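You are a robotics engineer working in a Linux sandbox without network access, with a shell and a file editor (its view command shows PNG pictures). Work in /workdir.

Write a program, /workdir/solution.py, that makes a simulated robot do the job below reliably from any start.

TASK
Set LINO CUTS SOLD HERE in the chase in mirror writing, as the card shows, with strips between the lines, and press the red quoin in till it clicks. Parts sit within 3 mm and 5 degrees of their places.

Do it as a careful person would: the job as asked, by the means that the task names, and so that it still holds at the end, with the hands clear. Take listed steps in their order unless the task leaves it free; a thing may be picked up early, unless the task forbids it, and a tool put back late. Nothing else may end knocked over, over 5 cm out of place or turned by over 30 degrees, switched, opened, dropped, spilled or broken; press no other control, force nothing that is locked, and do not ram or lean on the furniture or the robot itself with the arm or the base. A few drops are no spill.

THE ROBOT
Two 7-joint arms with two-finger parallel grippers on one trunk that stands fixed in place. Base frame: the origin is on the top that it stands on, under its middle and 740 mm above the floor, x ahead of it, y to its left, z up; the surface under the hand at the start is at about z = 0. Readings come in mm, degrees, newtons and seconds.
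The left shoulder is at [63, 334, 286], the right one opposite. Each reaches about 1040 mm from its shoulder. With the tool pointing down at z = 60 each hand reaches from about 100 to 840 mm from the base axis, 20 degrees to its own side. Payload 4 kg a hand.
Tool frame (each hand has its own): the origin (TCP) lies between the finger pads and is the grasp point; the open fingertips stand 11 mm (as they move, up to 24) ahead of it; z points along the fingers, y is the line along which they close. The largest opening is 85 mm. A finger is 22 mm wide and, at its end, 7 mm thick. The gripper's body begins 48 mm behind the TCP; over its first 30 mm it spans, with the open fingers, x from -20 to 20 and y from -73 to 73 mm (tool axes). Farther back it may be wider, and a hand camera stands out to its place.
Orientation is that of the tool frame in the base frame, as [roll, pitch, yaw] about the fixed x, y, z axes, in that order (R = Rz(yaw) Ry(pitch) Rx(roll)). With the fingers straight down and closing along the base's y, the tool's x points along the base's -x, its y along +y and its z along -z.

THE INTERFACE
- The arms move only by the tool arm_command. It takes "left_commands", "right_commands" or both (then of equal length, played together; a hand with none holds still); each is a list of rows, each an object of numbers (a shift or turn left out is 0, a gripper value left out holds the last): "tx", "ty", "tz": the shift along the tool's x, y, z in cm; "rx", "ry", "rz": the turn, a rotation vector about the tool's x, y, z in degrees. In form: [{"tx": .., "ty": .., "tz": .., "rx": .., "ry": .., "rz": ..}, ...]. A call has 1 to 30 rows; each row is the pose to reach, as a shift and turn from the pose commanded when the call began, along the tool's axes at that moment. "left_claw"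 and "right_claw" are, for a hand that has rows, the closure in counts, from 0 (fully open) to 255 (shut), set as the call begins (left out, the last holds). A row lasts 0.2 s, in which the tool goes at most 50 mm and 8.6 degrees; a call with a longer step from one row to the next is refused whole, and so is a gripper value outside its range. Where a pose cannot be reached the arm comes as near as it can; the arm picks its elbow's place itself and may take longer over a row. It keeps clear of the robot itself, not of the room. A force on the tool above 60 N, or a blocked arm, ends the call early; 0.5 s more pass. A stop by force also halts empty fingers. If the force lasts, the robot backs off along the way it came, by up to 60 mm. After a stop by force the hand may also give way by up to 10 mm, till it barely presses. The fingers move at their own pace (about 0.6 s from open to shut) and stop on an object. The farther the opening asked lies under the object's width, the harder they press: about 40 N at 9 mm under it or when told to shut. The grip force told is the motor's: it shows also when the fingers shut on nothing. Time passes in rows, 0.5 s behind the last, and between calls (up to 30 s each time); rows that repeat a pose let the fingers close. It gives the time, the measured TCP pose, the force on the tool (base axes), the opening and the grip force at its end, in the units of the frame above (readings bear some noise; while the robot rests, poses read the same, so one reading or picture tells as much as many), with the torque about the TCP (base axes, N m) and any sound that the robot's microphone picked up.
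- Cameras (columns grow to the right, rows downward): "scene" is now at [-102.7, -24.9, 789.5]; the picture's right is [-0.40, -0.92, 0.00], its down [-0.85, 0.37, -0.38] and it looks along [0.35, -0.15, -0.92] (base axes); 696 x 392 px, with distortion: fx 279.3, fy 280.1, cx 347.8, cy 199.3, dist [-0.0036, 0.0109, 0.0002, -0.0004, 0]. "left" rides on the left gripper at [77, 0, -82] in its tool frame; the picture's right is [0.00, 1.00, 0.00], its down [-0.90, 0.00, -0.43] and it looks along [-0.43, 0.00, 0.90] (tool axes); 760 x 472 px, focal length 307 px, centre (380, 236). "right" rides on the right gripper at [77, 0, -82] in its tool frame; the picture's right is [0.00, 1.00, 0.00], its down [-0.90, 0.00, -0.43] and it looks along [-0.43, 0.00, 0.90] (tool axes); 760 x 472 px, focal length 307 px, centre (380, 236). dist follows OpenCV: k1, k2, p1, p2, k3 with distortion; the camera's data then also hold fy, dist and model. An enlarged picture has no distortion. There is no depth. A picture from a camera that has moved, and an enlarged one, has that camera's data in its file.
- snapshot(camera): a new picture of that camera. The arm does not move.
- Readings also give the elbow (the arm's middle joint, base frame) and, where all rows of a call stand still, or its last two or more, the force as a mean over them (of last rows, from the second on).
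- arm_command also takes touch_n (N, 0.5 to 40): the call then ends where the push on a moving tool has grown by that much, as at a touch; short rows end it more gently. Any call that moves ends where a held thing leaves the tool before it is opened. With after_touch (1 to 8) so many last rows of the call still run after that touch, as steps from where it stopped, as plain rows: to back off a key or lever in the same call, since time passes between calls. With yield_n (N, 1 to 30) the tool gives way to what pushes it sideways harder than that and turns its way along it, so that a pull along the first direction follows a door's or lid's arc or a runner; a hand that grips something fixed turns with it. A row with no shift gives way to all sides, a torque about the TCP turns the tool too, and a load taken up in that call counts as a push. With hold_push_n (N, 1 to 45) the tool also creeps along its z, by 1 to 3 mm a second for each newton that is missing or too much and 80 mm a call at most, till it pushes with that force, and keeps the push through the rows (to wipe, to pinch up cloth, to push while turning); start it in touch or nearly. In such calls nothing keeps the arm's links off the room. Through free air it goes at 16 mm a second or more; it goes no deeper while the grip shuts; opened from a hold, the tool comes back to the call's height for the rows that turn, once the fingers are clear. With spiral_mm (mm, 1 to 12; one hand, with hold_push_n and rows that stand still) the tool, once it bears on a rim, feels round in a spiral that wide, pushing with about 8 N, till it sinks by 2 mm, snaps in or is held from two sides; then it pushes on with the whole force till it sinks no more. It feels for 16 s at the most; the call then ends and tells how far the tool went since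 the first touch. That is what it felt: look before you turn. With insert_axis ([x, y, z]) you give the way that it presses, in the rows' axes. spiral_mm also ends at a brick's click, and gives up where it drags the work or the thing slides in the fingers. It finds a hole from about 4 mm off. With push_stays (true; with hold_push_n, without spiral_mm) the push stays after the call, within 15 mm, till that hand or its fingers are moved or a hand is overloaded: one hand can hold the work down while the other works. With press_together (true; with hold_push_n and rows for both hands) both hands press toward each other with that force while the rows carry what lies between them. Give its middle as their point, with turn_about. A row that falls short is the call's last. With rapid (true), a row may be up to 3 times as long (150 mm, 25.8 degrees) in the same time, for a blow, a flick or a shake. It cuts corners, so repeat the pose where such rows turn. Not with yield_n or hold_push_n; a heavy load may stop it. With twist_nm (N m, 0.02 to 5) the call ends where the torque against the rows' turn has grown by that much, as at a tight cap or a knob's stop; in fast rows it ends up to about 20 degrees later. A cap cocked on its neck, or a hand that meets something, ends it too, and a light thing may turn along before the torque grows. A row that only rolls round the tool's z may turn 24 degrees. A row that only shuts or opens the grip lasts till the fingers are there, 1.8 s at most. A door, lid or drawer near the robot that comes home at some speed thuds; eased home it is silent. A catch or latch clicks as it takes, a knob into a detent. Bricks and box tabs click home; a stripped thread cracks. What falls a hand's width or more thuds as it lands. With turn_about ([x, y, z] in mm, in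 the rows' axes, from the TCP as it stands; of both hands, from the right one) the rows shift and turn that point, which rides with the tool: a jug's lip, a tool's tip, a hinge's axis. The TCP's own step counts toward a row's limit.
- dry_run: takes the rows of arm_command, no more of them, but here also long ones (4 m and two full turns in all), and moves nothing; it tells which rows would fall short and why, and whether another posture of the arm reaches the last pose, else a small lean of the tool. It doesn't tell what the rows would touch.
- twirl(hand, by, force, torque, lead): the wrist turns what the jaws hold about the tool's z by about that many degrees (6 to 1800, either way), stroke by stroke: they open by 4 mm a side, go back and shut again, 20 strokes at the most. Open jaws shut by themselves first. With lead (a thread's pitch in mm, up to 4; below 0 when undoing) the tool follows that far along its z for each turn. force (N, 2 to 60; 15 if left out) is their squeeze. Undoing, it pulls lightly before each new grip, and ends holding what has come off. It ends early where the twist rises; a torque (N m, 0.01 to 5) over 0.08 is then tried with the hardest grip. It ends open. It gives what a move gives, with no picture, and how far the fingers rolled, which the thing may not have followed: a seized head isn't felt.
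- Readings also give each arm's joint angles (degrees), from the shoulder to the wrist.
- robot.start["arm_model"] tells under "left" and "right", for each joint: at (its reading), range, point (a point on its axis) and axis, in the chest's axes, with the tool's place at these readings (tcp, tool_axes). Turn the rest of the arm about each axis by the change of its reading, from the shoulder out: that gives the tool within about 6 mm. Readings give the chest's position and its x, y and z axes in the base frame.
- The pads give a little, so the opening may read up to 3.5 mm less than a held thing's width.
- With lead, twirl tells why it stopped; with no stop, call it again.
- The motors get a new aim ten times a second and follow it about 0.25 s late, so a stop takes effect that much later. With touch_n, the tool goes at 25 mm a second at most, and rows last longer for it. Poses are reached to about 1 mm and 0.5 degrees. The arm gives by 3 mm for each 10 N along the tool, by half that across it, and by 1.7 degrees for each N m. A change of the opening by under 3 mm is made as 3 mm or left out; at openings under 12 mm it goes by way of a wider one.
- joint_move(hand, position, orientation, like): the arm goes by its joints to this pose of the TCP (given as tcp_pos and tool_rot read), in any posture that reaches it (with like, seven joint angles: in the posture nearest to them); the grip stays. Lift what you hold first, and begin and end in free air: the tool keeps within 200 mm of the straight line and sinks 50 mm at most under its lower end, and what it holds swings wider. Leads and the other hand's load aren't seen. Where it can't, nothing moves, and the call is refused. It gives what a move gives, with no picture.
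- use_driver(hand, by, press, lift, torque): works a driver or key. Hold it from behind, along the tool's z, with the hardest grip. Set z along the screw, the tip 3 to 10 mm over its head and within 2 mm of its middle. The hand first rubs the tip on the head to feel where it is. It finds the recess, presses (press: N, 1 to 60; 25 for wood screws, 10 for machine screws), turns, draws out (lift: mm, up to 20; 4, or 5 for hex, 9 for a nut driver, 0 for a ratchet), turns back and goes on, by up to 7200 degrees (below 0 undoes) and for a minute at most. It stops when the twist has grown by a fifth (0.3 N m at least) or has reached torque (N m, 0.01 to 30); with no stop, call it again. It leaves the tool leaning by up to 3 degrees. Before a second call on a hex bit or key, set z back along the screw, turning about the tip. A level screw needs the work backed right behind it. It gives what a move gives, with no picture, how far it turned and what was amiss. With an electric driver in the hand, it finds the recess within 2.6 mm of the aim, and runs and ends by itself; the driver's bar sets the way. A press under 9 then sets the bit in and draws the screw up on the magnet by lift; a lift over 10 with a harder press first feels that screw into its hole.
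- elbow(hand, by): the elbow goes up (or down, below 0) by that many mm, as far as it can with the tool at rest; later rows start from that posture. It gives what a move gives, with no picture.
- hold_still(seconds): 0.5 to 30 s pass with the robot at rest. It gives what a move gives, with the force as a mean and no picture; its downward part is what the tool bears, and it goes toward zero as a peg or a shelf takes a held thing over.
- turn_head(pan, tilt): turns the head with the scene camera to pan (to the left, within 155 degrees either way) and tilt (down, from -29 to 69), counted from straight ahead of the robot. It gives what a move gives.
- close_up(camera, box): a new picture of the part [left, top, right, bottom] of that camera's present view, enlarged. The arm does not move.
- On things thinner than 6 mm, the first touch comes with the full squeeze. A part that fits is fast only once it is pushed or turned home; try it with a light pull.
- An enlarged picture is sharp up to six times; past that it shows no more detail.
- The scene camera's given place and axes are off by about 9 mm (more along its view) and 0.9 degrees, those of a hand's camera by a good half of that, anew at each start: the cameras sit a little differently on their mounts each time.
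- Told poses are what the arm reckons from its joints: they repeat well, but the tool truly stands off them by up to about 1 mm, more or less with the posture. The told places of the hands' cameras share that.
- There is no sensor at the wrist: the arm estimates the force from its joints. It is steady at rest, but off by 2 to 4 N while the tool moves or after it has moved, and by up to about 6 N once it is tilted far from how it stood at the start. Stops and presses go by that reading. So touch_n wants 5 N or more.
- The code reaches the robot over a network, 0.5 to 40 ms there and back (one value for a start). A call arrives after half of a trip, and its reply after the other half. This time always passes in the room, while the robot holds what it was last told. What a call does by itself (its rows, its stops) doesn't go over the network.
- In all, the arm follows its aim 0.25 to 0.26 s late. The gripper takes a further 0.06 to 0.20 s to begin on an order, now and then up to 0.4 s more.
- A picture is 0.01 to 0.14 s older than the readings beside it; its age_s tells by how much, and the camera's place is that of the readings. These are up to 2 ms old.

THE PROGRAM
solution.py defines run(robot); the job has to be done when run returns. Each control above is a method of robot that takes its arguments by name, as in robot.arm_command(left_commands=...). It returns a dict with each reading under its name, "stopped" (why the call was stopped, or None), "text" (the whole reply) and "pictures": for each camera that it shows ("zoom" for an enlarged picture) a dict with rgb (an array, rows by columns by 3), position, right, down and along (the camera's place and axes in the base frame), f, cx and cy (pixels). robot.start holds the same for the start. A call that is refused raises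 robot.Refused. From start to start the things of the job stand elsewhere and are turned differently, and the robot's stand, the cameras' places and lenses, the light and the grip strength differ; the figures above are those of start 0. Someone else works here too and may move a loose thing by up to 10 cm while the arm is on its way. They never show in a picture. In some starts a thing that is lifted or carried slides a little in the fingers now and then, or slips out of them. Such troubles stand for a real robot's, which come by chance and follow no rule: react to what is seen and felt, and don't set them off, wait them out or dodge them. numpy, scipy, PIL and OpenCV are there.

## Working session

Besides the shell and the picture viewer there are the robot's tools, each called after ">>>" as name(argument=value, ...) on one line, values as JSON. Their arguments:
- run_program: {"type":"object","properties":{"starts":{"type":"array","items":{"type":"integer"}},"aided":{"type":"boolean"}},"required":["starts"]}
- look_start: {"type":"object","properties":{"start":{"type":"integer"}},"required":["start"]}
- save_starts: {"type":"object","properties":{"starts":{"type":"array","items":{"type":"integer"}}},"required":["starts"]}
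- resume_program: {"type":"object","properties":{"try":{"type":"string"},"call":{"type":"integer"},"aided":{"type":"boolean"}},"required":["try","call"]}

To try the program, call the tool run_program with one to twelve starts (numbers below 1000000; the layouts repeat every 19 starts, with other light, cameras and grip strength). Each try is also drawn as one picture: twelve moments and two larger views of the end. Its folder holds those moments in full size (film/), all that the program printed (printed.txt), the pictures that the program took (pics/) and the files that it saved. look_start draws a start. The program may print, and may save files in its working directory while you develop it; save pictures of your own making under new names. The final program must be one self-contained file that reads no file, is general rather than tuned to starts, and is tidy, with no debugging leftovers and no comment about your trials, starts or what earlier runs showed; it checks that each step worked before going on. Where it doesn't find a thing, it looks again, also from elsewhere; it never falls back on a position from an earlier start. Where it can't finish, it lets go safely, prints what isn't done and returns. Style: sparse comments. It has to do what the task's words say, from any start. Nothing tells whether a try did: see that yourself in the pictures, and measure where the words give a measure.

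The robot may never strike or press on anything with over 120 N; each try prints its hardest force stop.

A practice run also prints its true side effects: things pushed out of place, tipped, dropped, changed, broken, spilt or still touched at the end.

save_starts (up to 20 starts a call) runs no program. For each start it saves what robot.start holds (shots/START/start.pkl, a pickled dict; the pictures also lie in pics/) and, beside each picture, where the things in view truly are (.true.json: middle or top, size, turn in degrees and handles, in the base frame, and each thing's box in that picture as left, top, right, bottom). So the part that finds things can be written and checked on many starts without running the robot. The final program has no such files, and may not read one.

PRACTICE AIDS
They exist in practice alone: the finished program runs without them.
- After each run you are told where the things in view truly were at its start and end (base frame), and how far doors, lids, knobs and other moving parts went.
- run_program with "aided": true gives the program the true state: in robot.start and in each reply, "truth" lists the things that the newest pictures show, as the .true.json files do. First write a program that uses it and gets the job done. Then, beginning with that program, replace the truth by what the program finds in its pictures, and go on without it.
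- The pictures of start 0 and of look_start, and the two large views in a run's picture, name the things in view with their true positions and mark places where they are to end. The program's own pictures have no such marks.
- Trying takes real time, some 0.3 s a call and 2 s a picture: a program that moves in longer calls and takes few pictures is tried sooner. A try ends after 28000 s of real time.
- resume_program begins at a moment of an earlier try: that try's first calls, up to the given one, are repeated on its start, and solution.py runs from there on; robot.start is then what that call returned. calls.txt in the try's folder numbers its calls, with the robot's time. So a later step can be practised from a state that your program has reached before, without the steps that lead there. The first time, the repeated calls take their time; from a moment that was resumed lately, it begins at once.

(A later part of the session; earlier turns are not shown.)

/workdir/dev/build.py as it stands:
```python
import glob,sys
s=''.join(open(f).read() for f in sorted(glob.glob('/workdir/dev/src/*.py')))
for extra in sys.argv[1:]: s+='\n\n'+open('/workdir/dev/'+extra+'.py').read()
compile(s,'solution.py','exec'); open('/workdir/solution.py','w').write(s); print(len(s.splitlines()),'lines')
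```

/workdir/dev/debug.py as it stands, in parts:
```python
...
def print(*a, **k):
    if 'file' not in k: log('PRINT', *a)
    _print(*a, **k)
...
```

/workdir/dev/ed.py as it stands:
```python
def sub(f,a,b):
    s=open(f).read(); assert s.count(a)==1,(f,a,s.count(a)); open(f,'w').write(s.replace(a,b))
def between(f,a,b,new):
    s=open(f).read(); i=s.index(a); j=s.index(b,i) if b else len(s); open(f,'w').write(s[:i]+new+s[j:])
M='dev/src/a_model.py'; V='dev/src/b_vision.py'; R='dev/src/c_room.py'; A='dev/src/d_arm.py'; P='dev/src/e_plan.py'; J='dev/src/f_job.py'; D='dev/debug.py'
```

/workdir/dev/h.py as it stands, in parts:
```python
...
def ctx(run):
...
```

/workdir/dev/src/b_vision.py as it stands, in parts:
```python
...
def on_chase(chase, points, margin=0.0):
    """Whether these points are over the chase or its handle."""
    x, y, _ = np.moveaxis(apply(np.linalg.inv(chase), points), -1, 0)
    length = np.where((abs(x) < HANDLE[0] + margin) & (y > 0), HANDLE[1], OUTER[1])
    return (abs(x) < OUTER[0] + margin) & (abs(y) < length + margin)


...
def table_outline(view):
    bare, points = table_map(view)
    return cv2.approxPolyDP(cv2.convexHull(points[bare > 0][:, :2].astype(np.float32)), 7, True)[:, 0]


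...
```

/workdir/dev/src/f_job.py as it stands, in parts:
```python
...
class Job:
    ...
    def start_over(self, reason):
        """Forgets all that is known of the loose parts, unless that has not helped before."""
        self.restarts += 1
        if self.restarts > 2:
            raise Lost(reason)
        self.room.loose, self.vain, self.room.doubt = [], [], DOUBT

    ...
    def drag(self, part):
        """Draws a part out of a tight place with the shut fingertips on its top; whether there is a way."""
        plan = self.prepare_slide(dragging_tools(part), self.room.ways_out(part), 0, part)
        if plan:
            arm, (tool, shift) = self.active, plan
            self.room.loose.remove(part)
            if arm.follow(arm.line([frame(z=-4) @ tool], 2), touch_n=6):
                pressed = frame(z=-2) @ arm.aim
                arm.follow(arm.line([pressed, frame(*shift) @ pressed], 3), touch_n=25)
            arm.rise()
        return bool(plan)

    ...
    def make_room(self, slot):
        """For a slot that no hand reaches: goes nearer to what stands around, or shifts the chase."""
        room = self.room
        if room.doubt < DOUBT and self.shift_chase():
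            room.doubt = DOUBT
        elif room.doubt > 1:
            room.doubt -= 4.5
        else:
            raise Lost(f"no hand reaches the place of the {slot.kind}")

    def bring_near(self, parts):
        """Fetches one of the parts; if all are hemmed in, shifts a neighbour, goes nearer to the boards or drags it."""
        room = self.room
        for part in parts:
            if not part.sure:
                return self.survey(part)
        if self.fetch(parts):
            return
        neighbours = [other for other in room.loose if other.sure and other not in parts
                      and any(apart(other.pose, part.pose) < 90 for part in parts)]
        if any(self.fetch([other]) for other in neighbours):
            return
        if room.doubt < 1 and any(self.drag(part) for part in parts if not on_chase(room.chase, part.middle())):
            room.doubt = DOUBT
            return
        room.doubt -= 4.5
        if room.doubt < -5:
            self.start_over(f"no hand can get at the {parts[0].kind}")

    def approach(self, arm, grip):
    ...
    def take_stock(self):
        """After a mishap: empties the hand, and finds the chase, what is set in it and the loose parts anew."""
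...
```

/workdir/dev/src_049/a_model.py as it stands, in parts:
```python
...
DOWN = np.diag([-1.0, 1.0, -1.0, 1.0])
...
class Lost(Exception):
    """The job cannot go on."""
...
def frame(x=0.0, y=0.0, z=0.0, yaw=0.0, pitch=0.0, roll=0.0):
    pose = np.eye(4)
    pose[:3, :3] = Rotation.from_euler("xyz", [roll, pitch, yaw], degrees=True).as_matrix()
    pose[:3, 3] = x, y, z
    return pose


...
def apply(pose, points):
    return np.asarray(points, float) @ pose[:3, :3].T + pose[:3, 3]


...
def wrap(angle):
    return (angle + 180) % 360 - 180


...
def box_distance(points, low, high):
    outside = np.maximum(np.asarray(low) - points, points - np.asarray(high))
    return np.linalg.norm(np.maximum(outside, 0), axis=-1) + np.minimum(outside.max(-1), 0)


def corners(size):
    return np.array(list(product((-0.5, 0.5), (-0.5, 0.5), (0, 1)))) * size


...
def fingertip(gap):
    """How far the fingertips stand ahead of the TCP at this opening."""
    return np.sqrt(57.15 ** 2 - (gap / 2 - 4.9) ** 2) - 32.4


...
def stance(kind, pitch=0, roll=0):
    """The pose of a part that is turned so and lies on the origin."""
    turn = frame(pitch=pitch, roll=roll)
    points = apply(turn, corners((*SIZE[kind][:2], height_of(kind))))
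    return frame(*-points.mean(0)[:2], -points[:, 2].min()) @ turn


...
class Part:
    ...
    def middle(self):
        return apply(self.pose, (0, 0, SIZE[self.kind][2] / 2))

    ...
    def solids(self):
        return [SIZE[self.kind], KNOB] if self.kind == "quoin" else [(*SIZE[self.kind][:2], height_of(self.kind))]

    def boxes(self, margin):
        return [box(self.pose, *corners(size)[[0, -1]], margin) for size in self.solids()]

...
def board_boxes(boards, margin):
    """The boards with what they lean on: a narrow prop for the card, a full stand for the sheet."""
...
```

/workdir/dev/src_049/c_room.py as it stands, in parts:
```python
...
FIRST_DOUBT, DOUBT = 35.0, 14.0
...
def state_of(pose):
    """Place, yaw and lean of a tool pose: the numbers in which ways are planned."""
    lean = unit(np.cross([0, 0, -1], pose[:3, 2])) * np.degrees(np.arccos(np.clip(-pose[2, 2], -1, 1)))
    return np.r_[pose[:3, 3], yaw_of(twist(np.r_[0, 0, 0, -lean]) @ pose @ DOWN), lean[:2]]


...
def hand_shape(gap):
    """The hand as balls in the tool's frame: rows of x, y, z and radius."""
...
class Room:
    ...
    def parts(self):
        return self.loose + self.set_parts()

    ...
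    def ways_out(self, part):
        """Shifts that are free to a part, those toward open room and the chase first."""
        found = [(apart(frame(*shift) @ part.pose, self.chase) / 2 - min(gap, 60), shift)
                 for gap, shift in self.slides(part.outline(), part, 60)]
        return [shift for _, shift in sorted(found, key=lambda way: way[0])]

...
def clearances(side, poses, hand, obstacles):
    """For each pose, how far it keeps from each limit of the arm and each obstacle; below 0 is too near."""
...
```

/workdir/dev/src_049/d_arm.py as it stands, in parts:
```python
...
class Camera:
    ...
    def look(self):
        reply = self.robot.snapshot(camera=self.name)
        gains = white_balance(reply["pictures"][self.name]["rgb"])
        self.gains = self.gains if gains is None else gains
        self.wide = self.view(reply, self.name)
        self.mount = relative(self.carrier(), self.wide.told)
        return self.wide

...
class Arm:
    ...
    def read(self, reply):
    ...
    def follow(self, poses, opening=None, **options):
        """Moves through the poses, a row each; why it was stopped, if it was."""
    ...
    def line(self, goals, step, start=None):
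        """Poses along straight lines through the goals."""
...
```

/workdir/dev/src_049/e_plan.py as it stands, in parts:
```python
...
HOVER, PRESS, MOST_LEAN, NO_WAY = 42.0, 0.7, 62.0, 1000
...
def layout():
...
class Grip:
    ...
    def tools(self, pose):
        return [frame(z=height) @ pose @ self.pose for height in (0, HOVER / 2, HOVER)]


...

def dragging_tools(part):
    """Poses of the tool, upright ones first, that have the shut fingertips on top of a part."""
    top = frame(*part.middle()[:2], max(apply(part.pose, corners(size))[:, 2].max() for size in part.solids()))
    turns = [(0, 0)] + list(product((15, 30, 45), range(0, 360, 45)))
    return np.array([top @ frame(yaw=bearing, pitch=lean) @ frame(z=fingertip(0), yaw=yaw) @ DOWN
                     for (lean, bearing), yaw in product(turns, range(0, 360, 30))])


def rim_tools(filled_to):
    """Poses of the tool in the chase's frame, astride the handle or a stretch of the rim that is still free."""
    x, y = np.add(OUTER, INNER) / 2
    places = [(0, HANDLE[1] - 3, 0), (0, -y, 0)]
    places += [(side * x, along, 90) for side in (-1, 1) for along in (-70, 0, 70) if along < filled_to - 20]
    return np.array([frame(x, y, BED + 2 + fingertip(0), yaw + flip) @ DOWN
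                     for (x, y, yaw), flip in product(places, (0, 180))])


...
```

```bash
cd /workdir && cat > /tmp/e2.py <<'EOF'
exec(open('/workdir/dev/ed.py').read())
between(P,'def dragging_tools(part):','def rim_tools(','''def dragging_tools(part):
    """Poses of the tool, upright ones first, that have the lowest edge of the shut fingertips on top of a part."""
    top = frame(*part.middle()[:2], max(apply(part.pose, corners(size))[:, 2].max() for size in part.solids()))
    edges = ((0, 11), (90, 7), (180, 11), (270, 7))
    return np.array([top @ frame(yaw=bearing, pitch=lean) @ frame(-half * (lean > 0), 0, fingertip(0), yaw) @ DOWN
                     for lean, bearing, (yaw, half) in product((0, 15, 30, 45), range(0, 360, 15), edges)])


''')
sub(J,'''        if room.doubt < 1 and any(self.drag(part) for part in parts if not on_chase(room.chase, part.middle())):
            room.doubt = DOUBT
            return
        room.doubt -= 4.5
        if room.doubt < -5:
            self.start_over(f"no hand can get at the {parts[0].kind}")
''','''        room.doubt -= 4.5
        if room.doubt < -5:
            room.doubt = 0
            if not any(self.drag(part) for part in parts if not on_chase(room.chase, part.middle())):
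                self.start_over(f"no hand can get at the {parts[0].kind}")
            room.doubt = DOUBT
''')
sub(J,'if arm.follow(arm.line([frame(z=-4) @ tool], 2), touch_n=6):','if arm.follow(arm.line([frame(z=-7) @ tool], 2), touch_n=6):')
EOF
python3 /tmp/e2.py && awk 'length>120' dev/src/*.py
cat > dev/res369.py <<'EOF'
def _bearings(self):
    r = self.room
    self.left.camera.fix = np.array([-3.64, 6.12, -3.94, 0.1, 0.25, 0.21]); self.right.camera.fix = np.array([0.18, -2.94, 2.48, -0.2, 0.19, -0.34])
    self.scene.fix = np.array([-7.7, -8.17, -1.43, -0.05, 0.01, 0.92]); self.left.calibrated = self.right.calibrated = True
    r.chase = frame(284, -137.8, 0, -88.6); r.boards = dict(sheet=frame(499, -63, 0, -97.5), card=frame(490, -490, 0, -91)); r.wall = frame(755, 0, 0, -90)
    r.done = self.slots[:1]; r.doubt = DOUBT; r.outline = table_outline(self.scene.look())
    for a in self.arms: a.parked = True
    self.active = self.right
    self.take_stock()
Job.get_bearings = _bearings
_finish = Job.finish
def _fin(self, arm, slot, setback):
    _finish(self, arm, slot, setback); raise Lost('enough')
Job.finish = _fin
EOF
cat > dev/forcedrag.py <<'EOF'
_fetch = Job.fetch
Job.fetch = lambda self, parts: self.room.doubt > 2 and _fetch(self, parts)
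EOF
python3 dev/build.py debug res369 forcedrag; sed -n 150,162p runs/049_start369/calls.txt | cut -c1-150
```

```text
2179 lines
150 277.2 s elbow
151 278.5 s arm_command
152 280.4 s arm_command
153 281.7 s arm_command
154 283.2 s arm_command
155 287.1 s arm_command
156 290.6 s arm_command
157 293.0 s elbow
158 293.0 s snapshot
159 296.6 s snapshot
160 300.2 s snapshot
161 303.7 s snapshot
162 309.9 s arm_command
```

>>> resume_program(try="049_start369", call=157)

```text
start 369: the program ran to its end; ended at 411 s after 79 calls; force stops 0; side effects: none; picture: runs/050_start369/film.png
truly, at the start (base frame, mm): type chase middle [300.0, -138.0, 9.0], turned -88.0 degrees; letter i block middle [545.0, -381.0, 12.0], turned 59.0 degrees; letter n block middle [159.0, 141.0, 12.0], turned 72.0 degrees; letter o block middle [499.0, -328.0, 12.0], turned -75.0 degrees; spacing strip middle [414.0, 2.0, 6.0], turned -94.0 degrees; letter c block middle [140.0, 41.0, 12.0], turned 157.0 degrees; letter u block middle [357.0, -13.0, 12.0], turned 77.0 degrees; letter t block middle [189.0, -435.0, 12.0], turned 53.0 degrees; letter s block middle [334.0, 277.0, 12.0], turned -144.0 degrees; spacing strip middle [409.0, 138.0, 6.0], turned -80.0 degrees; letter s block middle [200.0, -254.0, 12.0], turned 92.0 degrees; letter o block middle [75.0, -232.0, 12.0], turned 12.0 degrees; letter l block middle [443.0, -297.0, 12.0], turned 91.0 degrees; letter d block middle [368.0, -371.0, 12.0], turned 24.0 degrees; spacing strip middle [260.0, -358.0, 6.0], turned -76.0 degrees; letter h block middle [313.0, -253.0, 12.0], turned 137.0 degrees
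truly, at the end (base frame, mm): type chase middle [300.0, -138.0, 9.0], turned -88.0 degrees; letter l block middle [136.0, -424.0, 12.0], turned -159.0 degrees; letter i block middle [545.0, -381.0, 12.0], turned 59.0 degrees; letter n block middle [159.0, 141.0, 12.0], turned 72.0 degrees; letter o block middle [225.0, -26.0, 12.0], turned 134.0 degrees; spacing strip middle [414.0, 2.0, 6.0], turned -94.0 degrees; letter c block middle [140.0, 41.0, 12.0], turned 157.0 degrees; letter u block middle [357.0, -13.0, 12.0], turned 77.0 degrees; letter t block middle [189.0, -435.0, 12.0], turned 53.0 degrees; letter s block middle [334.0, 277.0, 12.0], turned -144.0 degrees; spacing strip middle [409.0, 138.0, 6.0], turned -80.0 degrees; letter s block middle [200.0, -254.0, 12.0], turned 92.0 degrees; letter o block middle [75.0, -232.0, 12.0], turned 12.0 degrees; letter l block middle [366.0, -174.0, 18.0], turned -88.0 degrees; letter d block middle [368.0, -371.0, 12.0], turned 24.0 degrees; spacing strip middle [260.0, -358.0, 6.0], turned -76.0 degrees
Not done: no hand can get at the I. Not in place: I, N, O, strip, C, U, T, S, strip, S, O, L, D, strip, H, E, R, E, quoin.
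calls 79, 337 s
```

```bash
cd /workdir && grep -v "\]     " runs/050_start369/log.txt | cut -c1-120 | head -24; cat dev/lib.py | head -40; cat > dev/t102.py <<'EOF'
exec(open('/workdir/dev/h.py').read())
c=ctx('049_start369'); room=c['room']; room.done=layout()[:1]; room.outline=np.float32([(-100,-900),(750,-900),(750,700),(-100,700)])
for name,part in (('upright',Part('I',frame(545,-382,0,59))),('tipped',Part('I',frame(561.8,-375,0,60)@stance('I',90,0)))):
  room.loose=[part,Part('quoin',frame(417,-502,0,-68))]
  for doubt in (0,-4):
    room.doubt=doubt; tools=dragging_tools(part); up=frame(z=HOVER); hand=hand_shape(0); best=[]
    for shift in room.ways_out(part):
        for side in ('left','right'):
            g=np.min([clearances(side,stop@tools,hand,room.boxes(part)).min(1) for stop in (up,frame(),frame(*shift/2),frame(*shift),up@frame(*shift))],0)
            best.append((round(g.max(),1),side,shift[:2].round().tolist(),state_of(tools[g.argmax()]).round().tolist()))
    print(name,doubt,sorted(best)[-2:])
EOF
python3 dev/t102.py
```

```text
[1 179s] take_stock 
[1 179s] empty_hand 
[2 180s] look_around scene
[11 188s] identify_stray quoin [ 420.  -522.5   12. ]
[11 189s] identify_stray -> quoin [ 417.  -502.2   11.   -68. ] slant 90.0
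[11 189s] identify_stray quoin [ 201.  -144.5   12. ]
[11 189s] look_around -> 18 E(255,-474,-86) T(188,-437,53) I(545,-383,59) D(369,-372,24) S(200,-254,92) H(314,-253,137) 
[15 194s]   SET L [-0.16  0.41  0.02] 0.95 
[15 194s] look_around right
[16 195s] look_around -> 18 E(255,-474,-86) T(188,-437,53) I(545,-383,59) D(369,-372,24) S(199,-254,92) H(314,-253,137) 
[16 195s] take_stock -> done 1
[16 195s] search ['L']
[18 199s] look_around scene
[20 200s] identify_stray strip [ 390.  -459.5   12. ]
[20 200s] look_around -> 18 E(255,-474,-86) T(188,-437,53) I(545,-383,59) D(369,-372,24) S(199,-254,92) H(314,-253,137) 
[22 203s] look_around right
[24 205s] identify_stray wood [ 138.  -423.5   12. ]
[24 205s] identify_stray -> L [ 134.  -422.5    0.  -160. ] slant 0.0
[24 205s] look_around -> 19 E(255,-471,-85) T(187,-434,53) I(545,-383,59) D(368,-370,24) S(199,-254,92) H(313,-251,136) 
[24 205s] fetch I
[26 212s] fetch I
[27 217s] fetch I
[28 223s] drag I [ 545.43 -382.52   10.  ] doubt 0
[28 233s] drag -> False
import glob,pickle,json,time,sys
for _f in sorted(glob.glob('/workdir/dev/src/*.py')): exec(compile(open(_f).read(),_f,'exec'))
View.__init__.__defaults__=(Room(),)
def room_of(B):
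    r=Room(); r.boards=B; return r
np.set_printoptions(suppress=True,precision=2,linewidth=200)
def truth(s):
    th={}
    for c in ['scene','left','right']:
        for x in json.load(open(f'/workdir/shots/{s}/pics/000_{c}.true.json'))['things']: th[(x['name'],tuple(x['centre']))]=x
    return [(x['name'].split()[1].upper() if 'letter' in x['name'] else x['name'].split()[1],frame(*x['centre'][:2],0,x['yaw'])) for x in th.values()]
def start(s): return pickle.load(open(f'/workdir/shots/{s}/start.pkl','rb'))
def draw(im,view,pts,col=(0,0,255),s=1):
    for u,v in (view.project(pts)+.5)*s-.5: cv2.circle(im,(int(round(u*16)),int(round(v*16))),12,col,-1,cv2.LINE_AA,4)
def montage(ims,cols,name='a.png'):
    H=max(i.shape[0] for i in ims);W=max(i.shape[1] for i in ims)
    ims=[np.pad(i,((0,H-i.shape[0]),(0,W-i.shape[1]),(0,0))) for i in ims]
    while len(ims)%cols: ims.append(ims[0]*0)
    cv2.imwrite('/workdir/pics/'+name,np.vstack([np.hstack(ims[k:k+cols]) for k in range(0,len(ims),cols)]))
def loadpic(path):
    p=json.load(open(path.replace('.png','.json'))); p['rgb']=cv2.imread(path)[:,:,::-1].copy(); return p
def picmap(run):
    calls=[int(l.split()[0]) for l in open(f'/workdir/runs/{run}/calls.txt') if l.split()[-1] in('snapshot','close_up')]
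    files=sorted([f for f in glob.glob(f'/workdir/runs/{run}/pics/*.png') if not f.split('/')[-1].startswith('000')],key=lambda f:int(f.split('/')[-1].split('_')[0]))
    return dict(zip(calls,files))
upright 0 [(np.float64(-1.5), 'left', [-52.0, 30.0], [538.0, -375.0, 48.0, 135.0, -32.0, -32.0]), (np.float64(-1.5), 'left', [-42.0, 42.0], [538.0, -375.0, 48.0, 135.0, -32.0, -32.0])]
upright -4 [(np.float64(2.5), 'left', [-52.0, 30.0], [538.0, -375.0, 48.0, 135.0, -32.0, -32.0]), (np.float64(2.5), 'left', [-42.0, 42.0], [538.0, -375.0, 48.0, 135.0, -32.0, -32.0])]
tipped 0 [(np.float64(3.6), 'right', [-52.0, 30.0], [552.0, -368.0, 38.0, 45.0, -32.0, -32.0]), (np.float64(3.6), 'right', [-42.0, 42.0], [552.0, -368.0, 38.0, 45.0, -32.0, -32.0])]
tipped -4 [(np.float64(7.5), 'left', [-30.0, 52.0], [550.0, -370.0, 38.0, 60.0, -22.0, -39.0]), (np.float64(7.5), 'left', [60.0, 0.0], [550.0, -370.0, 38.0, 60.0, -22.0, -39.0])]
```

```bash
cd /workdir && cat > /tmp/e3.py <<'EOF'
exec(open('/workdir/dev/ed.py').read())
sub(J,'''        room.doubt -= 4.5
        if room.doubt < -5:
            room.doubt = 0
            if not any(self.drag(part) for part in parts if not on_chase(room.chase, part.middle())):
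                self.start_over(f"no hand can get at the {parts[0].kind}")
            room.doubt = DOUBT
''','''        if room.doubt > 0:
            room.doubt -= 4.5
        elif any(self.drag(part) for part in parts if not on_chase(room.chase, part.middle())):
            room.doubt = DOUBT
        else:
            self.start_over(f"no hand can get at the {parts[0].kind}")
''')
EOF
python3 /tmp/e3.py && python3 dev/build.py debug res369 forcedrag
```

```text
2179 lines
```

>>> resume_program(try="049_start369", call=157)

```text
start 369: the program ran to its end; ended at 497 s after 129 calls; force stops 0; side effects: none; picture: runs/051_start369/film.png
truly, at the start (base frame, mm): type chase middle [300.0, -138.0, 9.0], turned -88.0 degrees; letter i block middle [545.0, -381.0, 12.0], turned 59.0 degrees; letter n block middle [159.0, 141.0, 12.0], turned 72.0 degrees; letter o block middle [499.0, -328.0, 12.0], turned -75.0 degrees; spacing strip middle [414.0, 2.0, 6.0], turned -94.0 degrees; letter c block middle [140.0, 41.0, 12.0], turned 157.0 degrees; letter u block middle [357.0, -13.0, 12.0], turned 77.0 degrees; letter t block middle [189.0, -435.0, 12.0], turned 53.0 degrees; letter s block middle [334.0, 277.0, 12.0], turned -144.0 degrees; spacing strip middle [409.0, 138.0, 6.0], turned -80.0 degrees; letter s block middle [200.0, -254.0, 12.0], turned 92.0 degrees; letter o block middle [75.0, -232.0, 12.0], turned 12.0 degrees; letter l block middle [443.0, -297.0, 12.0], turned 91.0 degrees; letter d block middle [368.0, -371.0, 12.0], turned 24.0 degrees; spacing strip middle [260.0, -358.0, 6.0], turned -76.0 degrees; letter h block middle [313.0, -253.0, 12.0], turned 137.0 degrees
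truly, at the end (base frame, mm): type chase middle [300.0, -138.0, 9.0], turned -88.0 degrees; letter l block middle [136.0, -424.0, 12.0], turned -159.0 degrees; letter i block middle [365.0, -154.0, 18.0], turned -88.0 degrees; letter n block middle [159.0, 141.0, 12.0], turned 72.0 degrees; letter o block middle [225.0, -26.0, 12.0], turned 134.0 degrees; spacing strip middle [414.0, 2.0, 6.0], turned -94.0 degrees; letter c block middle [140.0, 41.0, 12.0], turned 157.0 degrees; letter u block middle [357.0, -13.0, 12.0], turned 77.0 degrees; letter t block middle [189.0, -435.0, 12.0], turned 53.0 degrees; letter s block middle [334.0, 277.0, 12.0], turned -144.0 degrees; spacing strip middle [409.0, 138.0, 6.0], turned -80.0 degrees; letter s block middle [200.0, -254.0, 12.0], turned 92.0 degrees; letter o block middle [75.0, -232.0, 12.0], turned 12.0 degrees; letter l block middle [366.0, -174.0, 18.0], turned -88.0 degrees; letter d block middle [368.0, -371.0, 12.0], turned 24.0 degrees; spacing strip middle [260.0, -358.0, 6.0], turned -76.0 degrees
Trying again: the right hand was stopped on its way: fell short.
Not done: enough. Not in place: N, O, strip, C, U, T, S, strip, S, O, L, D, strip, H, E, R, E, quoin.
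calls 129, 185 s
```

```bash
cd /workdir && sed -n '/drag I/,$p' runs/051_start369/log.txt | cut -c1-210 | awk '!/\]     [lr] [3-5]  /||/touch/||/stopp/' | head -70; grep -o "I([^)]*)" runs/051_start369/log.txt | uniq
```

```text
[28 44s] drag I [ 545.42 -382.54   10.  ] doubt -4.0
[29 47s]     r 3 {'right_claw': 255} [163.6, -716.1, 380.0] [-180.0, 0.0, -74.9] F [-0.2, -1.1, -2.0] gap 0.0 q [-50  12  33  81  -7  89   8] 
[39 58s] PRINT Trying again: the right hand was stopped on its way: fell short.
[39 58s] take_stock 
[39 58s] empty_hand 
[50 70s] look_around scene
[52 71s] identify_stray strip [ 393.  -459.5   12. ]
[52 71s] look_around -> 19 E(255,-471,-86) T(187,-434,54) I(545,-383,59) D(368,-370,24) S(199,-254,93) H(313,-250,136) O(73,-232,12) O(225,-25,134) U(360,-11,77) C(139,43,157) E(251,106,61) N(161,146,72) R(430,
[53 73s]     r 13 {'right_claw': 1} [406.6, -416.0, 259.6] [179.8, -7.5, -74.7] F [-0.5, -1.6, -0.6] gap 85.2 q [ -9   8  -1 108   8  62 -70] 
[54 75s]     r 13 {'right_claw': 1} [274.9, -99.3, 139.7] [179.9, -15.1, -75.2] F [0.2, -1.5, -2.2] gap 85.2 q [  41   24  -22  116   23   55 -153] 
[55 76s]   SET L [-0.2   0.35 -0.12] 0.94 
[55 76s] look_around right
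[56 77s] look_around -> 19 E(255,-471,-86) T(187,-434,54) I(545,-383,59) D(368,-370,24) S(199,-253,93) H(313,-250,136) O(73,-231,12) O(225,-24,133) U(360,-11,77) C(139,43,157) E(251,106,61) N(161,146,72) R(430,
[56 77s] take_stock -> done 1
[56 77s] drag I [ 545.42 -382.54   10.  ] doubt -4.0
[57 79s]     r 3 {'right_claw': 255} [275.1, -99.6, 139.9] [179.9, -15.0, -75.2] F [0.2, -1.3, -2.2] gap 0.0 q [  41   24  -22  116   23   55 -153] 
[58 79s]     elbow [  41   24  -22  116   23   55 -153] [275.1, -99.6, 139.9] 
[60 81s]     elbow [  44   23  -14  119   25   52 -120] [301.2, -126.8, 134.8] 
[62 83s]     elbow [ 37  24 -18 121  34  51 -91] [330.6, -157.7, 129.5] 
[64 85s]     elbow [ 46  24  -1 123  35  45 -53] [359.4, -188.2, 122.6] 
[72 95s]     r 13 {'touch_n': 6} [536.3, -374.2, 62.9] [-135.1, 0.2, -135.2] F [1.4, -2.0, 0.9] gap 0.0 q [ 17  43  -2 127 106  43 103] 
[73 97s]     r 13 {'touch_n': 6} [537.1, -374.1, 43.3] [-134.9, 0.4, -135.3] F [0.5, 0.7, -0.1] gap 0.0 q [ 17  47  -2 127 110  44  99] {'stopped': "stopped in row 13 (right hand): the force on the tool changed
[74 100s]     r 12 {'touch_n': 25} [523.0, -351.0, 43.4] [-134.7, 0.2, -135.0] F [2.2, -3.4, 3.1] gap 0.0 q [ 21  47  -4 128 106  46  98] 
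[75 103s]     r 11 {'touch_n': 25} [507.3, -323.4, 43.3] [-134.7, 0.2, -134.9] F [1.1, -2.1, 2.7] gap 0.0 q [ 25  47  -5 128 102  48  98] 
[76 104s] drag -> True
[76 104s] search ['I']
[89 118s]     elbow [-46  13  39  81  -8  89 -81] [163.8, -716.4, 380.3] 
[89 118s] look_around scene
[92 120s] identify_stray strip [ 390.  -459.5   12. ]
[92 120s] look_around -> 19 E(255,-471,-86) T(187,-434,54) D(368,-370,24) S(199,-253,93) H(313,-250,136) O(73,-231,12) O(225,-24,133) U(360,-11,77) C(139,43,157) E(251,106,61) N(161,146,72) R(430,241,104) S(338
[92 120s] fetch I
[93 123s] approach right I [ 517.9 -333.5    0.    59.2] tool [ 514. -331.   32.   59.   -5.   -9.] open 54
[94 127s]     r 20 {'right_claw': 94} [513.9, -330.4, 73.8] [-170.1, -0.3, -120.8] F [-0.1, -1.2, -0.3] gap 53.6 q [  10   33    9  112    1   27 -125] 
[95 128s] approach -> True [ 517.6 -332.5    0.    59.2] slant 0.0
[97 130s]     r 8 {'touch_n': 8} [513.6, -330.1, 32.0] [-170.1, -0.3, -120.9] F [1.0, 0.9, 1.0] gap 53.6 q [  10   39    9  114    0   20 -125] 
[98 131s]     r 3 {'right_claw': 201} [513.9, -329.6, 32.7] [-170.4, 0.2, -120.9] F [0.7, 0.5, -0.1] gap 30.0 q [   9   38    8  114    0   20 -124] 
[98 131s] put_down 
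[100 137s]     r 20  [301.1, -242.7, 73.8] [172.0, -3.8, 10.7] F [1.1, 0.6, -1.2] gap 30.0 q [ 16  22 -18 140  43  23 -62] 
[101 141s]     r 19  [461.4, -234.6, 79.8] [179.4, 6.2, 141.1] F [-0.9, -0.4, -2.0] gap 30.0 q [-20  45 -56 114  58  51  72] 
[102 143s]     elbow [  4  32 -18 115  28  33  99] [461.4, -234.6, 79.7] 
[103 147s]     r 19  [460.0, -32.4, 74.6] [174.1, 6.2, 71.4] F [-0.1, 0.0, -1.6] gap 30.0 q [43 42  2 92  9 49 25] 
[104 151s]     r 19  [300.1, 53.7, 74.7] [-170.4, 0.0, -180.0] F [3.1, -1.2, 0.2] gap 30.0 q [ 44  45 -28  94  28  58  96] 
[105 153s]     elbow [ 58  41  -5  94   9  54 112] [300.2, 54.1, 74.6] 
[107 155s]     r 7 {'touch_n': 6} [300.3, 54.9, 32.9] [-170.5, 0.0, -180.0] F [2.0, 0.6, 1.0] gap 30.0 q [ 58  46  -4  95  10  48 111] 
[108 156s]     r 3 {'right_claw': 130} [300.3, 54.9, 32.9] [-170.5, 0.0, -180.0] F [2.0, 0.8, 1.0] gap 42.0 q [ 58  46  -4  95  10  48 111] 
[109 157s]     r 6  [300.0, 54.3, 82.4] [-170.5, 0.0, -180.0] F [-0.4, -1.8, -1.8] gap 42.0 q [ 57  40  -6  94  10  55 111] 
[109 157s] put_down -> [300.  50.   0.   0.] slant 0
[109 157s] approach right I [300.  50.   0.   0.] tool [294.  50.  37.   0.   0.   0.] open 54
[110 158s]     r 4 {'right_claw': 94} [294.4, 49.5, 79.1] [-179.8, 0.0, 180.0] F [0.4, -0.1, -0.7] gap 54.0 q [ 53  36  -8 104   7  41 116] 
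[111 159s] approach -> True [299.6  50.1   0.   -0.2] slant 0.0
[113 161s]     r 8 {'touch_n': 8} [294.0, 50.0, 36.4] [179.9, 0.0, 179.7] F [0.8, -0.8, 1.1] gap 54.0 q [ 53  41  -7 106   8  34 114] 
[114 162s]     r 3 {'right_claw': 201} [294.0, 50.0, 36.3] [179.9, 0.0, 179.7] F [0.7, -0.9, 1.0] gap 30.0 q [ 53  41  -7 106   8  34 114] 
[114 162s] place I
[115 163s]   HELD first I [ 0.66 -0.3   0.    0.    0.   -0.48] [1.0]
[117 169s]     r 11  [431.2, -96.1, 86.1] [169.2, 8.5, 118.6] F [0.5, 0.7, -0.4] gap 30.0 q [ 52  31  18 116   2  24  80] 
[118 172s]     r 10  [361.4, -144.7, 78.5] [179.9, -0.1, 92.0] F [0.4, -0.2, -1.3] gap 30.0 q [ 42  28  14 122 -13  31  73] 
[120 173s]   HELD later I [ 0.18 -0.24  0.13 -0.08 -0.02 -0.05] [1.0, 1.0, 0.0, 0.12, 0.15, 0.2, 0.19, 0.26]
[122 177s]     r 17 {'touch_n': 12} [365.0, -148.7, 42.2] [179.4, 0.0, 92.0] F [-1.6, 1.8, -0.9] gap 30.0 q [ 39  33  11 124 -14  24  75] 
[123 178s]     r 3 {'right_claw': 142} [365.0, -148.7, 42.2] [179.4, 0.0, 92.0] F [-0.8, 1.6, -2.2] gap 38.0 q [ 39  33  11 124 -14  24  75] 
[125 179s]   SET I [-0.22  0.06  0.4 ] 1.0 
[125 179s] empty_hand 
[127 182s]     r 11  [258.8, -446.5, 236.4] [179.7, -0.2, 51.5] F [-0.6, 1.4, -0.9] gap 38.0 q [ 19 -10  43 127   8  60  72] 
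[128 184s]     r 11  [162.1, -715.8, 378.7] [-179.9, -0.2, 15.1] F [1.4, 0.8, -1.8] gap 38.0 q [-25  20  74  82 -20  92 112] 
[129 185s]     elbow [-40  14  47  81 -10  90 102] [161.7, -715.8, 379.4] 
[129 185s] PRINT Not done: enough. Not in place: N, O, strip, C, U, T, S, strip, S, O, L, D, strip, H, E, R, E, quoin.
I(545,-383,59)
I(518,-334,59)
```

```bash
cd /workdir && grep -E "^\[(3[0-9]|4[01]) " runs/051_start369/log.txt | cut -c1-260; python3 dev/build.py debug res369
```

```text
[30 48s]     r 5  [200.8, -682.6, 351.3] [179.9, -4.4, -45.7] F [0.6, -0.2, 0.7] gap 0.0 q [-46   6  27  92  -5  78  28] 
[31 49s]     r 5  [240.7, -646.0, 319.7] [175.1, -7.6, -12.7] F [-2.6, -0.2, -0.5] gap 0.0 q [-42   1  21 104  -4  66  51] 
[32 50s]     r 5  [280.8, -608.6, 287.8] [167.1, -5.7, 20.1] F [0.3, 1.0, -0.5] gap 0.0 q [-37  -2  16 114  -1  54  73] 
[33 51s]     r 5  [321.6, -571.0, 255.9] [161.1, 2.5, 51.7] F [0.5, -0.1, -1.3] gap 0.0 q [-30  -3  11 123   3  41  92] 
[34 52s]     r 5  [362.2, -534.2, 224.2] [161.1, 15.2, 82.4] F [-0.9, 0.9, -1.4] gap 0.0 q [-24   0   5 130  14  28 102] 
[35 53s]     r 5  [403.2, -496.3, 192.0] [170.7, 27.3, 115.2] F [0.1, -1.8, 1.4] gap 0.0 q [-14   6   1 134  44  20  93] 
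[36 54s]     r 5  [444.3, -459.5, 160.7] [-170.2, 32.5, 153.0] F [0.5, -0.5, -1.9] gap 0.0 q [ -2  15  -1 136  82  23  76] 
[37 55s]     r 5  [484.4, -422.4, 128.4] [-149.2, 25.1, -170.6] F [0.5, -0.7, -1.7] gap 0.0 q [  6  26  -3 134  99  32  81] 
[38 57s]     r 4  [516.3, -392.5, 103.8] [-138.6, 10.9, -147.0] F [0.0, -0.5, 0.5] gap 0.0 q [ 13  34  -2 130 102  38  97] 
[39 58s]     r 4  [520.9, -388.8, 100.9] [-133.8, -0.9, -137.8] F [-34.7, -13.6, 33.5] gap 0.0 q [ 18  37  -1 128  98  43 111] 
[39 58s] PRINT Trying again: the right hand was stopped on its way: fell short.
[39 58s] take_stock 
[39 58s] empty_hand 
[40 59s]     r 5  [510.0, -401.7, 108.9] [-142.7, 19.5, -158.4] F [1.8, 0.7, -0.8] gap 0.0 q [ 11  32  -4 131 102  37  85] 
[41 60s]     r 5  [473.2, -435.1, 137.9] [-159.0, 31.4, 171.8] F [1.4, 0.1, 0.2] gap 0.0 q [  2  23  -3 135  96  29  70] 
2175 lines
```

>>> resume_program(try="049_start369", call=157)

```text
start 369: the program ran to its end; ended at 458 s after 87 calls; force stops 1, the hardest at 61 N; side effects: none; picture: runs/052_start369/film.png
truly, at the start (base frame, mm): type chase middle [300.0, -138.0, 9.0], turned -88.0 degrees; letter i block middle [545.0, -381.0, 12.0], turned 59.0 degrees; letter n block middle [159.0, 141.0, 12.0], turned 72.0 degrees; letter o block middle [499.0, -328.0, 12.0], turned -75.0 degrees; spacing strip middle [414.0, 2.0, 6.0], turned -94.0 degrees; letter c block middle [140.0, 41.0, 12.0], turned 157.0 degrees; letter u block middle [357.0, -13.0, 12.0], turned 77.0 degrees; letter t block middle [189.0, -435.0, 12.0], turned 53.0 degrees; letter s block middle [334.0, 277.0, 12.0], turned -144.0 degrees; spacing strip middle [409.0, 138.0, 6.0], turned -80.0 degrees; letter s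 block middle [200.0, -254.0, 12.0], turned 92.0 degrees; letter o block middle [75.0, -232.0, 12.0], turned 12.0 degrees; letter l block middle [443.0, -297.0, 12.0], turned 91.0 degrees; letter d block middle [368.0, -371.0, 12.0], turned 24.0 degrees; spacing strip middle [260.0, -358.0, 6.0], turned -76.0 degrees; letter h block middle [313.0, -253.0, 12.0], turned 137.0 degrees
truly, at the end (base frame, mm): type chase middle [300.0, -138.0, 9.0], turned -88.0 degrees; letter l block middle [136.0, -424.0, 12.0], turned -159.0 degrees; letter i block middle [365.0, -154.0, 18.0], turned -88.0 degrees; letter n block middle [159.0, 141.0, 12.0], turned 72.0 degrees; letter o block middle [225.0, -26.0, 12.0], turned 134.0 degrees; spacing strip middle [414.0, 2.0, 6.0], turned -94.0 degrees; letter c block middle [140.0, 41.0, 12.0], turned 157.0 degrees; letter u block middle [357.0, -13.0, 12.0], turned 77.0 degrees; letter t block middle [189.0, -435.0, 12.0], turned 53.0 degrees; letter s block middle [334.0, 277.0, 12.0], turned -144.0 degrees; spacing strip middle [409.0, 138.0, 6.0], turned -80.0 degrees; letter s block middle [200.0, -254.0, 12.0], turned 92.0 degrees; letter o block middle [75.0, -232.0, 12.0], turned 12.0 degrees; letter l block middle [366.0, -174.0, 18.0], turned -88.0 degrees; letter d block middle [368.0, -371.0, 12.0], turned 24.0 degrees; spacing strip middle [260.0, -358.0, 6.0], turned -76.0 degrees
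Trying again: the right hand was stopped on its way: stopped in row 11 (right hand): the force on the tool passed its limit at 61 N (the readings are from after the stop); the commanded pose is now the measured one.
Not done: enough. Not in place: N, O, strip, C, U, T, S, strip, S, O, L, D, strip, H, E, R, E, quoin.
calls 87, 153 s
```

```bash
cd /workdir && sed -n '/search/,$p' runs/052_start369/log.txt | cut -c1-190 | sed -n '8,62p'; ls runs/052_start369/film runs/052_start369/pics | head -60
```

```text
[22 25s] look_around right
[24 26s] look_around -> 19 E(255,-471,-86) T(187,-434,54) I(545,-383,59) D(368,-370,24) S(199,-254,93) H(313,-251,136) O(73,-232,13) O(225,-25,134) U(360,-11,77) C(139,43,156) E(251,106,61) 
[24 26s] fetch I
[25 29s]     r 15  [162.7, -717.0, 379.7] [179.8, -0.2, -75.0] F [2.8, -0.3, -1.8] gap 85.2 q [-51  12  31  81  -6  89   7] 
[26 32s] fetch I
[27 38s] fetch I
[28 43s] fetch I
[29 49s] fetch I
[30 53s] approach right I [ 545.4 -382.5    0.    58.9] tool [ 544. -374.   34.   75.  -22.   -4.] open 54
[31 56s]     r 11 {'right_claw': 94} [341.1, -477.2, 211.9] [180.0, -12.1, -75.2] F [1.9, -1.4, -0.8] gap 54.3 q [-16   4   2 124  14  47 -66] 
[32 58s]     r 11 {'right_claw': 94} [513.4, -378.1, 97.2] [-167.8, -22.7, -110.1] F [-2.5, 2.9, 1.9] gap 55.2 q [  20   36   13  107   28   41 -138] {'stopped': 'stopped in row 11 (right ha
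[32 58s] PRINT Trying again: the right hand was stopped on its way: stopped in row 11 (right hand): the force on the tool passed its limit at 61 N (the readings are from after the stop); the
[32 58s] take_stock 
[32 58s] empty_hand 
[33 60s]     r 19  [170.1, -721.4, 384.8] [178.6, 1.0, -75.2] F [0.1, 0.4, 0.7] gap 54.3 q [-52  14  29  77  -5  91   5] {'stops so far': '1, the hardest at 61 N'}
[34 62s]     r 15  [163.5, -716.5, 380.7] [180.0, 0.3, -165.0] F [0.5, -0.5, -1.7] gap 54.3 q [-44  13  41  81  -9  89 -80] {'stops so far': '1, the hardest at 61 N'}
[35 63s] look_around scene
[37 65s] identify_stray strip [ 390.  -459.5   12. ]
[37 65s] look_around -> 19 E(255,-471,-86) T(187,-434,54) I(545,-383,59) D(368,-370,24) S(199,-254,93) H(313,-251,136) O(73,-232,13) O(225,-25,134) U(360,-11,77) C(139,43,156) E(251,106,61) 
[38 67s]     r 18 {'right_claw': 1} [323.7, -518.4, 298.5] [179.7, -0.2, -38.5] F [-0.5, -1.9, 0.8] gap 85.2 q [-22   3  14 105   0  72  -2] {'stops so far': '1, the hardest at 61 N'}
[39 70s]     r 18 {'right_claw': 1} [352.3, -321.5, 218.7] [179.7, 0.3, 83.7] F [1.5, 0.0, -0.4] gap 85.2 q [ -8   5 -10 120   1  55  80] {'stops so far': '1, the hardest at 61 N'}
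[40 72s]     r 17 {'right_claw': 1} [287.5, -137.6, 146.0] [179.9, 0.1, -164.9] F [1.3, -0.6, -0.1] gap 85.2 q [ 10  17 -36 126  15  41 139] {'stops so far': '1, the hardest at 61 N'}
[41 72s]   SET L [-0.28  0.7   0.19] 0.94 
[41 72s] look_around right
[42 73s] look_around -> 19 E(255,-471,-86) T(187,-434,54) I(544,-382,58) D(368,-371,24) S(200,-254,92) H(313,-253,136) O(73,-232,13) O(226,-24,134) U(360,-11,77) C(140,44,157) E(250,106,61) 
[42 73s] take_stock -> done 1
[42 74s] fetch I
[43 77s]     r 18  [361.0, -346.5, 228.3] [-179.9, -0.2, 69.0] F [-1.0, 0.6, -0.9] gap 85.2 q [-10   5  -8 117   0  58  72] {'stops so far': '1, the hardest at 61 N'}
[44 79s]     r 18  [305.0, -541.8, 308.1] [-179.7, 0.1, -53.5] F [2.2, 1.1, -0.6] gap 85.2 q [-25   3  17 104  -1  74 -11] {'stops so far': '1, the hardest at 61 N'}
[45 81s]     r 17  [163.4, -716.2, 379.9] [-179.7, 0.1, -164.9] F [2.1, 0.1, -1.2] gap 85.2 q [-44  13  42  81  -9  89 -80] {'stops so far': '1, the hardest at 61 N'}
[46 84s] approach right I [ 544.3 -382.2    0.    58.1] tool [ 543. -373.   34.   74.  -22.   -4.] open 54
[47 88s]     r 16 {'right_claw': 94} [305.8, -541.2, 306.8] [179.8, -0.1, -53.4] F [1.2, -1.4, -0.8] gap 54.3 q [-24   3  18 104  -1  73 -12] {'stops so far': '1, the hardest at 61 N'}
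[48 90s]     r 16 {'right_claw': 94} [434.2, -417.3, 211.5] [174.4, -3.1, -18.1] F [0.3, 2.1, 0.6] gap 54.3 q [ -3  15   7 108   5  54 -12] {'stops so far': '1, the hardest at 61 N'}
[49 92s]     r 16 {'right_claw': 94} [542.9, -372.9, 75.6] [-170.0, -20.1, -108.0] F [0.9, -0.8, 1.0] gap 54.3 q [  30   44   34  102    0   38 -111] {'stops so far': '1, the hardest at 61 N
[50 93s]     elbow [  19   41   15  101   20   40 -129] [543.0, -372.8, 75.8] {'stops so far': '1, the hardest at 61 N'}
[51 94s] approach -> True [ 544.3 -382.2    0.    58.1] slant 0.0
[52 94s]     r 3  [541.8, -373.3, 61.4] [-170.0, -20.1, -108.0] F [0.1, -0.5, -0.3] gap 54.3 q [  18   42   14  102   21   38 -131] {'stops so far': '1, the hardest at 61 N'}
[53 96s]     r 8 {'touch_n': 8} [542.1, -373.0, 34.1] [-170.0, -20.1, -108.0] F [1.2, -2.5, 1.3] gap 54.3 q [  18   45   15  102   21   35 -132] {'stops so far': '1, the hardest at 61 N'}
[54 97s]     r 3 {'right_claw': 201} [542.0, -372.9, 35.0] [-170.1, -20.1, -108.0] F [1.0, -2.6, 3.1] gap 31.2 q [  18   45   15  102   21   35 -132] {'stops so far': '1, the hardest at 61 N
[54 97s] put_down 
[55 98s]     r 5  [542.6, -373.0, 77.6] [-170.0, -20.0, -108.0] F [-0.6, -0.1, -2.2] gap 30.8 q [  18   40   14  101   20   40 -129] {'stops so far': '1, the hardest at 61 N'}
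[56 103s]     r 19  [307.8, -246.6, 77.2] [173.4, 9.2, 7.6] F [0.0, 0.0, 0.8] gap 30.8 q [  0  30 -30 128  27  40 -43] {'stops so far': '1, the hardest at 61 N'}
[57 104s]     elbow [  6  28 -22 128  22  39 -38] [308.2, -246.7, 77.0] {'stops so far': '1, the hardest at 61 N'}
[58 109s]     r 19  [501.7, -351.5, 77.9] [-170.2, 1.4, 119.1] F [2.0, -0.3, -1.7] gap 30.8 q [-27  50 -48  96  44  65  81] {'stops so far': '1, the hardest at 61 N'}
[59 110s]     elbow [ -9  41 -16  96  20  54 102] [501.5, -351.6, 77.1] {'stops so far': '1, the hardest at 61 N'}
[60 115s]     r 19  [466.7, -77.9, 78.1] [-173.8, 9.3, 76.3] F [1.8, -1.8, 0.6] gap 30.8 q [29 45 -6 85  7 61 38] {'stops so far': '1, the hardest at 61 N'}
[61 119s]     r 19  [309.2, 47.2, 77.4] [-170.1, -20.3, 133.8] F [1.2, -0.7, -2.8] gap 30.8 q [ 22  48 -36  95   6  52  82] {'stops so far': '1, the hardest at 61 N'}
[62 121s]     elbow [ 38  43  -8  95 -18  54 104] [309.1, 47.2, 77.5] {'stops so far': '1, the hardest at 61 N'}
[63 122s]     r 4  [309.0, 47.7, 47.1] [-170.0, -20.3, 133.8] F [0.8, -0.3, -0.3] gap 30.8 q [ 38  46  -8  96 -18  50 105] {'stops so far': '1, the hardest at 61 N'}
[64 124s]     r 8 {'touch_n': 6} [308.6, 47.6, 35.3] [-170.0, -20.3, 133.8] F [1.6, 0.5, 0.7] gap 30.8 q [ 38  47  -8  96 -18  48 105] {'stops so far': '1, the hardest at 61 N'}
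[65 125s]     r 3 {'right_claw': 128} [308.8, 47.4, 35.1] [-170.3, -20.1, 133.9] F [1.9, 0.2, 0.6] gap 42.4 q [ 38  47  -8  97 -18  48 105] {'stops so far': '1, the hardest at 61 N'}
[66 126s]     r 6  [309.3, 47.0, 84.6] [-170.3, -20.1, 133.9] F [-0.7, 0.2, -0.9] gap 42.4 q [ 38  42  -7  95 -19  54 104] {'stops so far': '1, the hardest at 61 N'}
[66 126s] put_down -> [300.  50.   0. -60.] slant 0
[66 126s] approach right I [300.  50.   0. -60.] tool [297.  55.  37. -60.   0.   0.] open 54
[67 127s]     r 8 {'right_claw': 94} [297.4, 54.5, 79.1] [-180.0, -0.1, 120.0] F [-0.4, 1.2, -2.1] gap 53.2 q [ 64  36   9 104  -8  41  69] {'stops so far': '1, the hardest at 61 N'}
runs/052_start369/film:
00_291s.png
01_293s.png
02_294s.png
03_311s.png
04_319s.png
05_326s.png
06_329s.png
07_348s.png
08_371s.png
09_395s.png
10_418s.png
11_458s.png

runs/052_start369/pics:
191_scene.json
191_scene.png
192_scene.json
192_scene.png
193_scene.json
193_scene.png
194_zoom.json
194_zoom.png
195_zoom.json
195_zoom.png
196_zoom.json
196_zoom.png
197_zoom.json
197_zoom.png
198_zoom.json
198_zoom.png
199_zoom.json
199_zoom.png
200_zoom.json
200_zoom.png
201_zoom.json
201_zoom.png
205_right.json
205_right.png
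206_right.json
206_right.png
210_scene.json
210_scene.png
211_zoom.json
211_zoom.png
212_scene.json
212_scene.png
214_right.json
214_right.png
215_zoom.json
215_zoom.png
217_scene.json
217_scene.png
218_scene.json
218_scene.png
219_scene.json
219_scene.png
220_scene.json
220_scene.png
221_scene.json
```

```bash
cd /workdir && cat > dev/t103.py <<'EOF'
exec(open('/workdir/dev/h.py').read())
c=ctx('049_start369'); room=c['room']
def T(p,r): return frame(*p,*r[::-1])
def dense(a,b,gap,card):
    a,b=state_of(a),state_of(b); b[3]=a[3]+wrap(b[3]-a[3]); P=between(a,b,2,1); hand=hand_shape(gap)
    mid=hand[:,:3]@P[:,:3,:3].transpose(0,2,1)+P[:,None,:3,3]
    for inv,lo,hi,_ in board_boxes(dict(card=card),0):
        g=box_distance(apply(inv,mid),lo,hi)-hand[:,3]; i,j=np.unravel_index(g.argmin(),g.shape)
        print('  min %.1f at'%g.min(),P[i,:3,3],'ball',hand[j],'in card',apply(inv,mid[i,j]),'| at end %.1f'%g[-1].min(), hand[g[-1].argmin()])
for card in (room.boards['card'],frame(494,-489,0,-90.7)):
    print('052'); dense(T([341.1,-477.2,211.9],[180,-12.1,-75.2]),T([542.9,-372.9,75.6],[-170,-20.1,-108]),54,card)
    print('051'); dense(T([484.4,-422.4,128.4],[-149.2,25.1,-170.6]),T([536.3,-374.2,86],[-135.1,.2,-135.2]),0,card)
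    print('051 stop'); p=T([520.9,-388.8,100.9],[-133.8,-.9,-137.8]); dense(p,p,0,card)
EOF
python3 dev/t103.py
```

```text
052
  min -10.6 at [ 517.86 -385.84   92.51] ball [  0.  -39.  -21.7  17. ] in card [-105.57   -4.73  133.52] | at end 2.0 [  0.  -43.5 -48.   24. ]
  min 27.3 at [ 542.9 -372.9   75.6] ball [ 85. -42. -95.  24.] in card [-67.54 -46.57 203.5 ] | at end 27.3 [ 85. -42. -95.  24.]
051
  min -6.7 at [ 533.65 -376.66   88.16] ball [11.   -7.   24.54  0.  ] in card [-90.77   5.28  89.97] | at end -3.3 [11.    0.   24.54  0.  ]
  min 35.8 at [ 513.53 -395.35  104.6 ] ball [11.   -7.   24.54  0.  ] in card [-72.88 -21.26  89.95] | at end 50.2 [11.   -7.   24.54  0.  ]
051 stop
  min -2.5 at [ 520.9 -388.8  100.9] ball [-11.    -7.    24.54   0.  ] in card [-92.68   1.03 103.13] | at end -2.5 [-11.    -7.    24.54   0.  ]
  min 36.5 at [ 520.9 -388.8  100.9] ball [11.   -7.   24.54  0.  ] in card [-77.62 -13.03  95.41] | at end 36.5 [11.   -7.   24.54  0.  ]
052
  min -10.8 at [ 520.9  -384.27   90.46] ball [  0.  -39.  -21.7  17. ] in card [-105.57   -4.18  131.59] | at end 0.4 [  0.  -43.5 -48.   24. ]
  min 29.5 at [ 542.9 -372.9   75.6] ball [ 85. -42. -95.  24.] in card [-66.17 -49.71 201.68] | at end 29.5 [ 85. -42. -95.  24.]
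051
  min -6.6 at [ 535.77 -374.69   86.43] ball [11.   -7.   24.54  0.  ] in card [-91.39   5.06  88.22] | at end -6.2 [11.   -7.   24.54  0.  ]
  min 36.5 at [ 515.65 -393.38  102.87] ball [11.   -7.   24.54  0.  ] in card [-73.51 -21.59  88.14] | at end 48.9 [11.   -7.   24.54  0.  ]
051 stop
  min 0.5 at [ 520.9 -388.8  100.9] ball [-11.    -7.    24.54   0.  ] in card [-91.36  -2.01 101.37] | at end 0.5 [-11.    -7.    24.54   0.  ]
  min 36.5 at [ 520.9 -388.8  100.9] ball [11.   -7.   24.54  0.  ] in card [-76.38 -16.14  93.62] | at end 36.5 [11.   -7.   24.54  0.  ]
```

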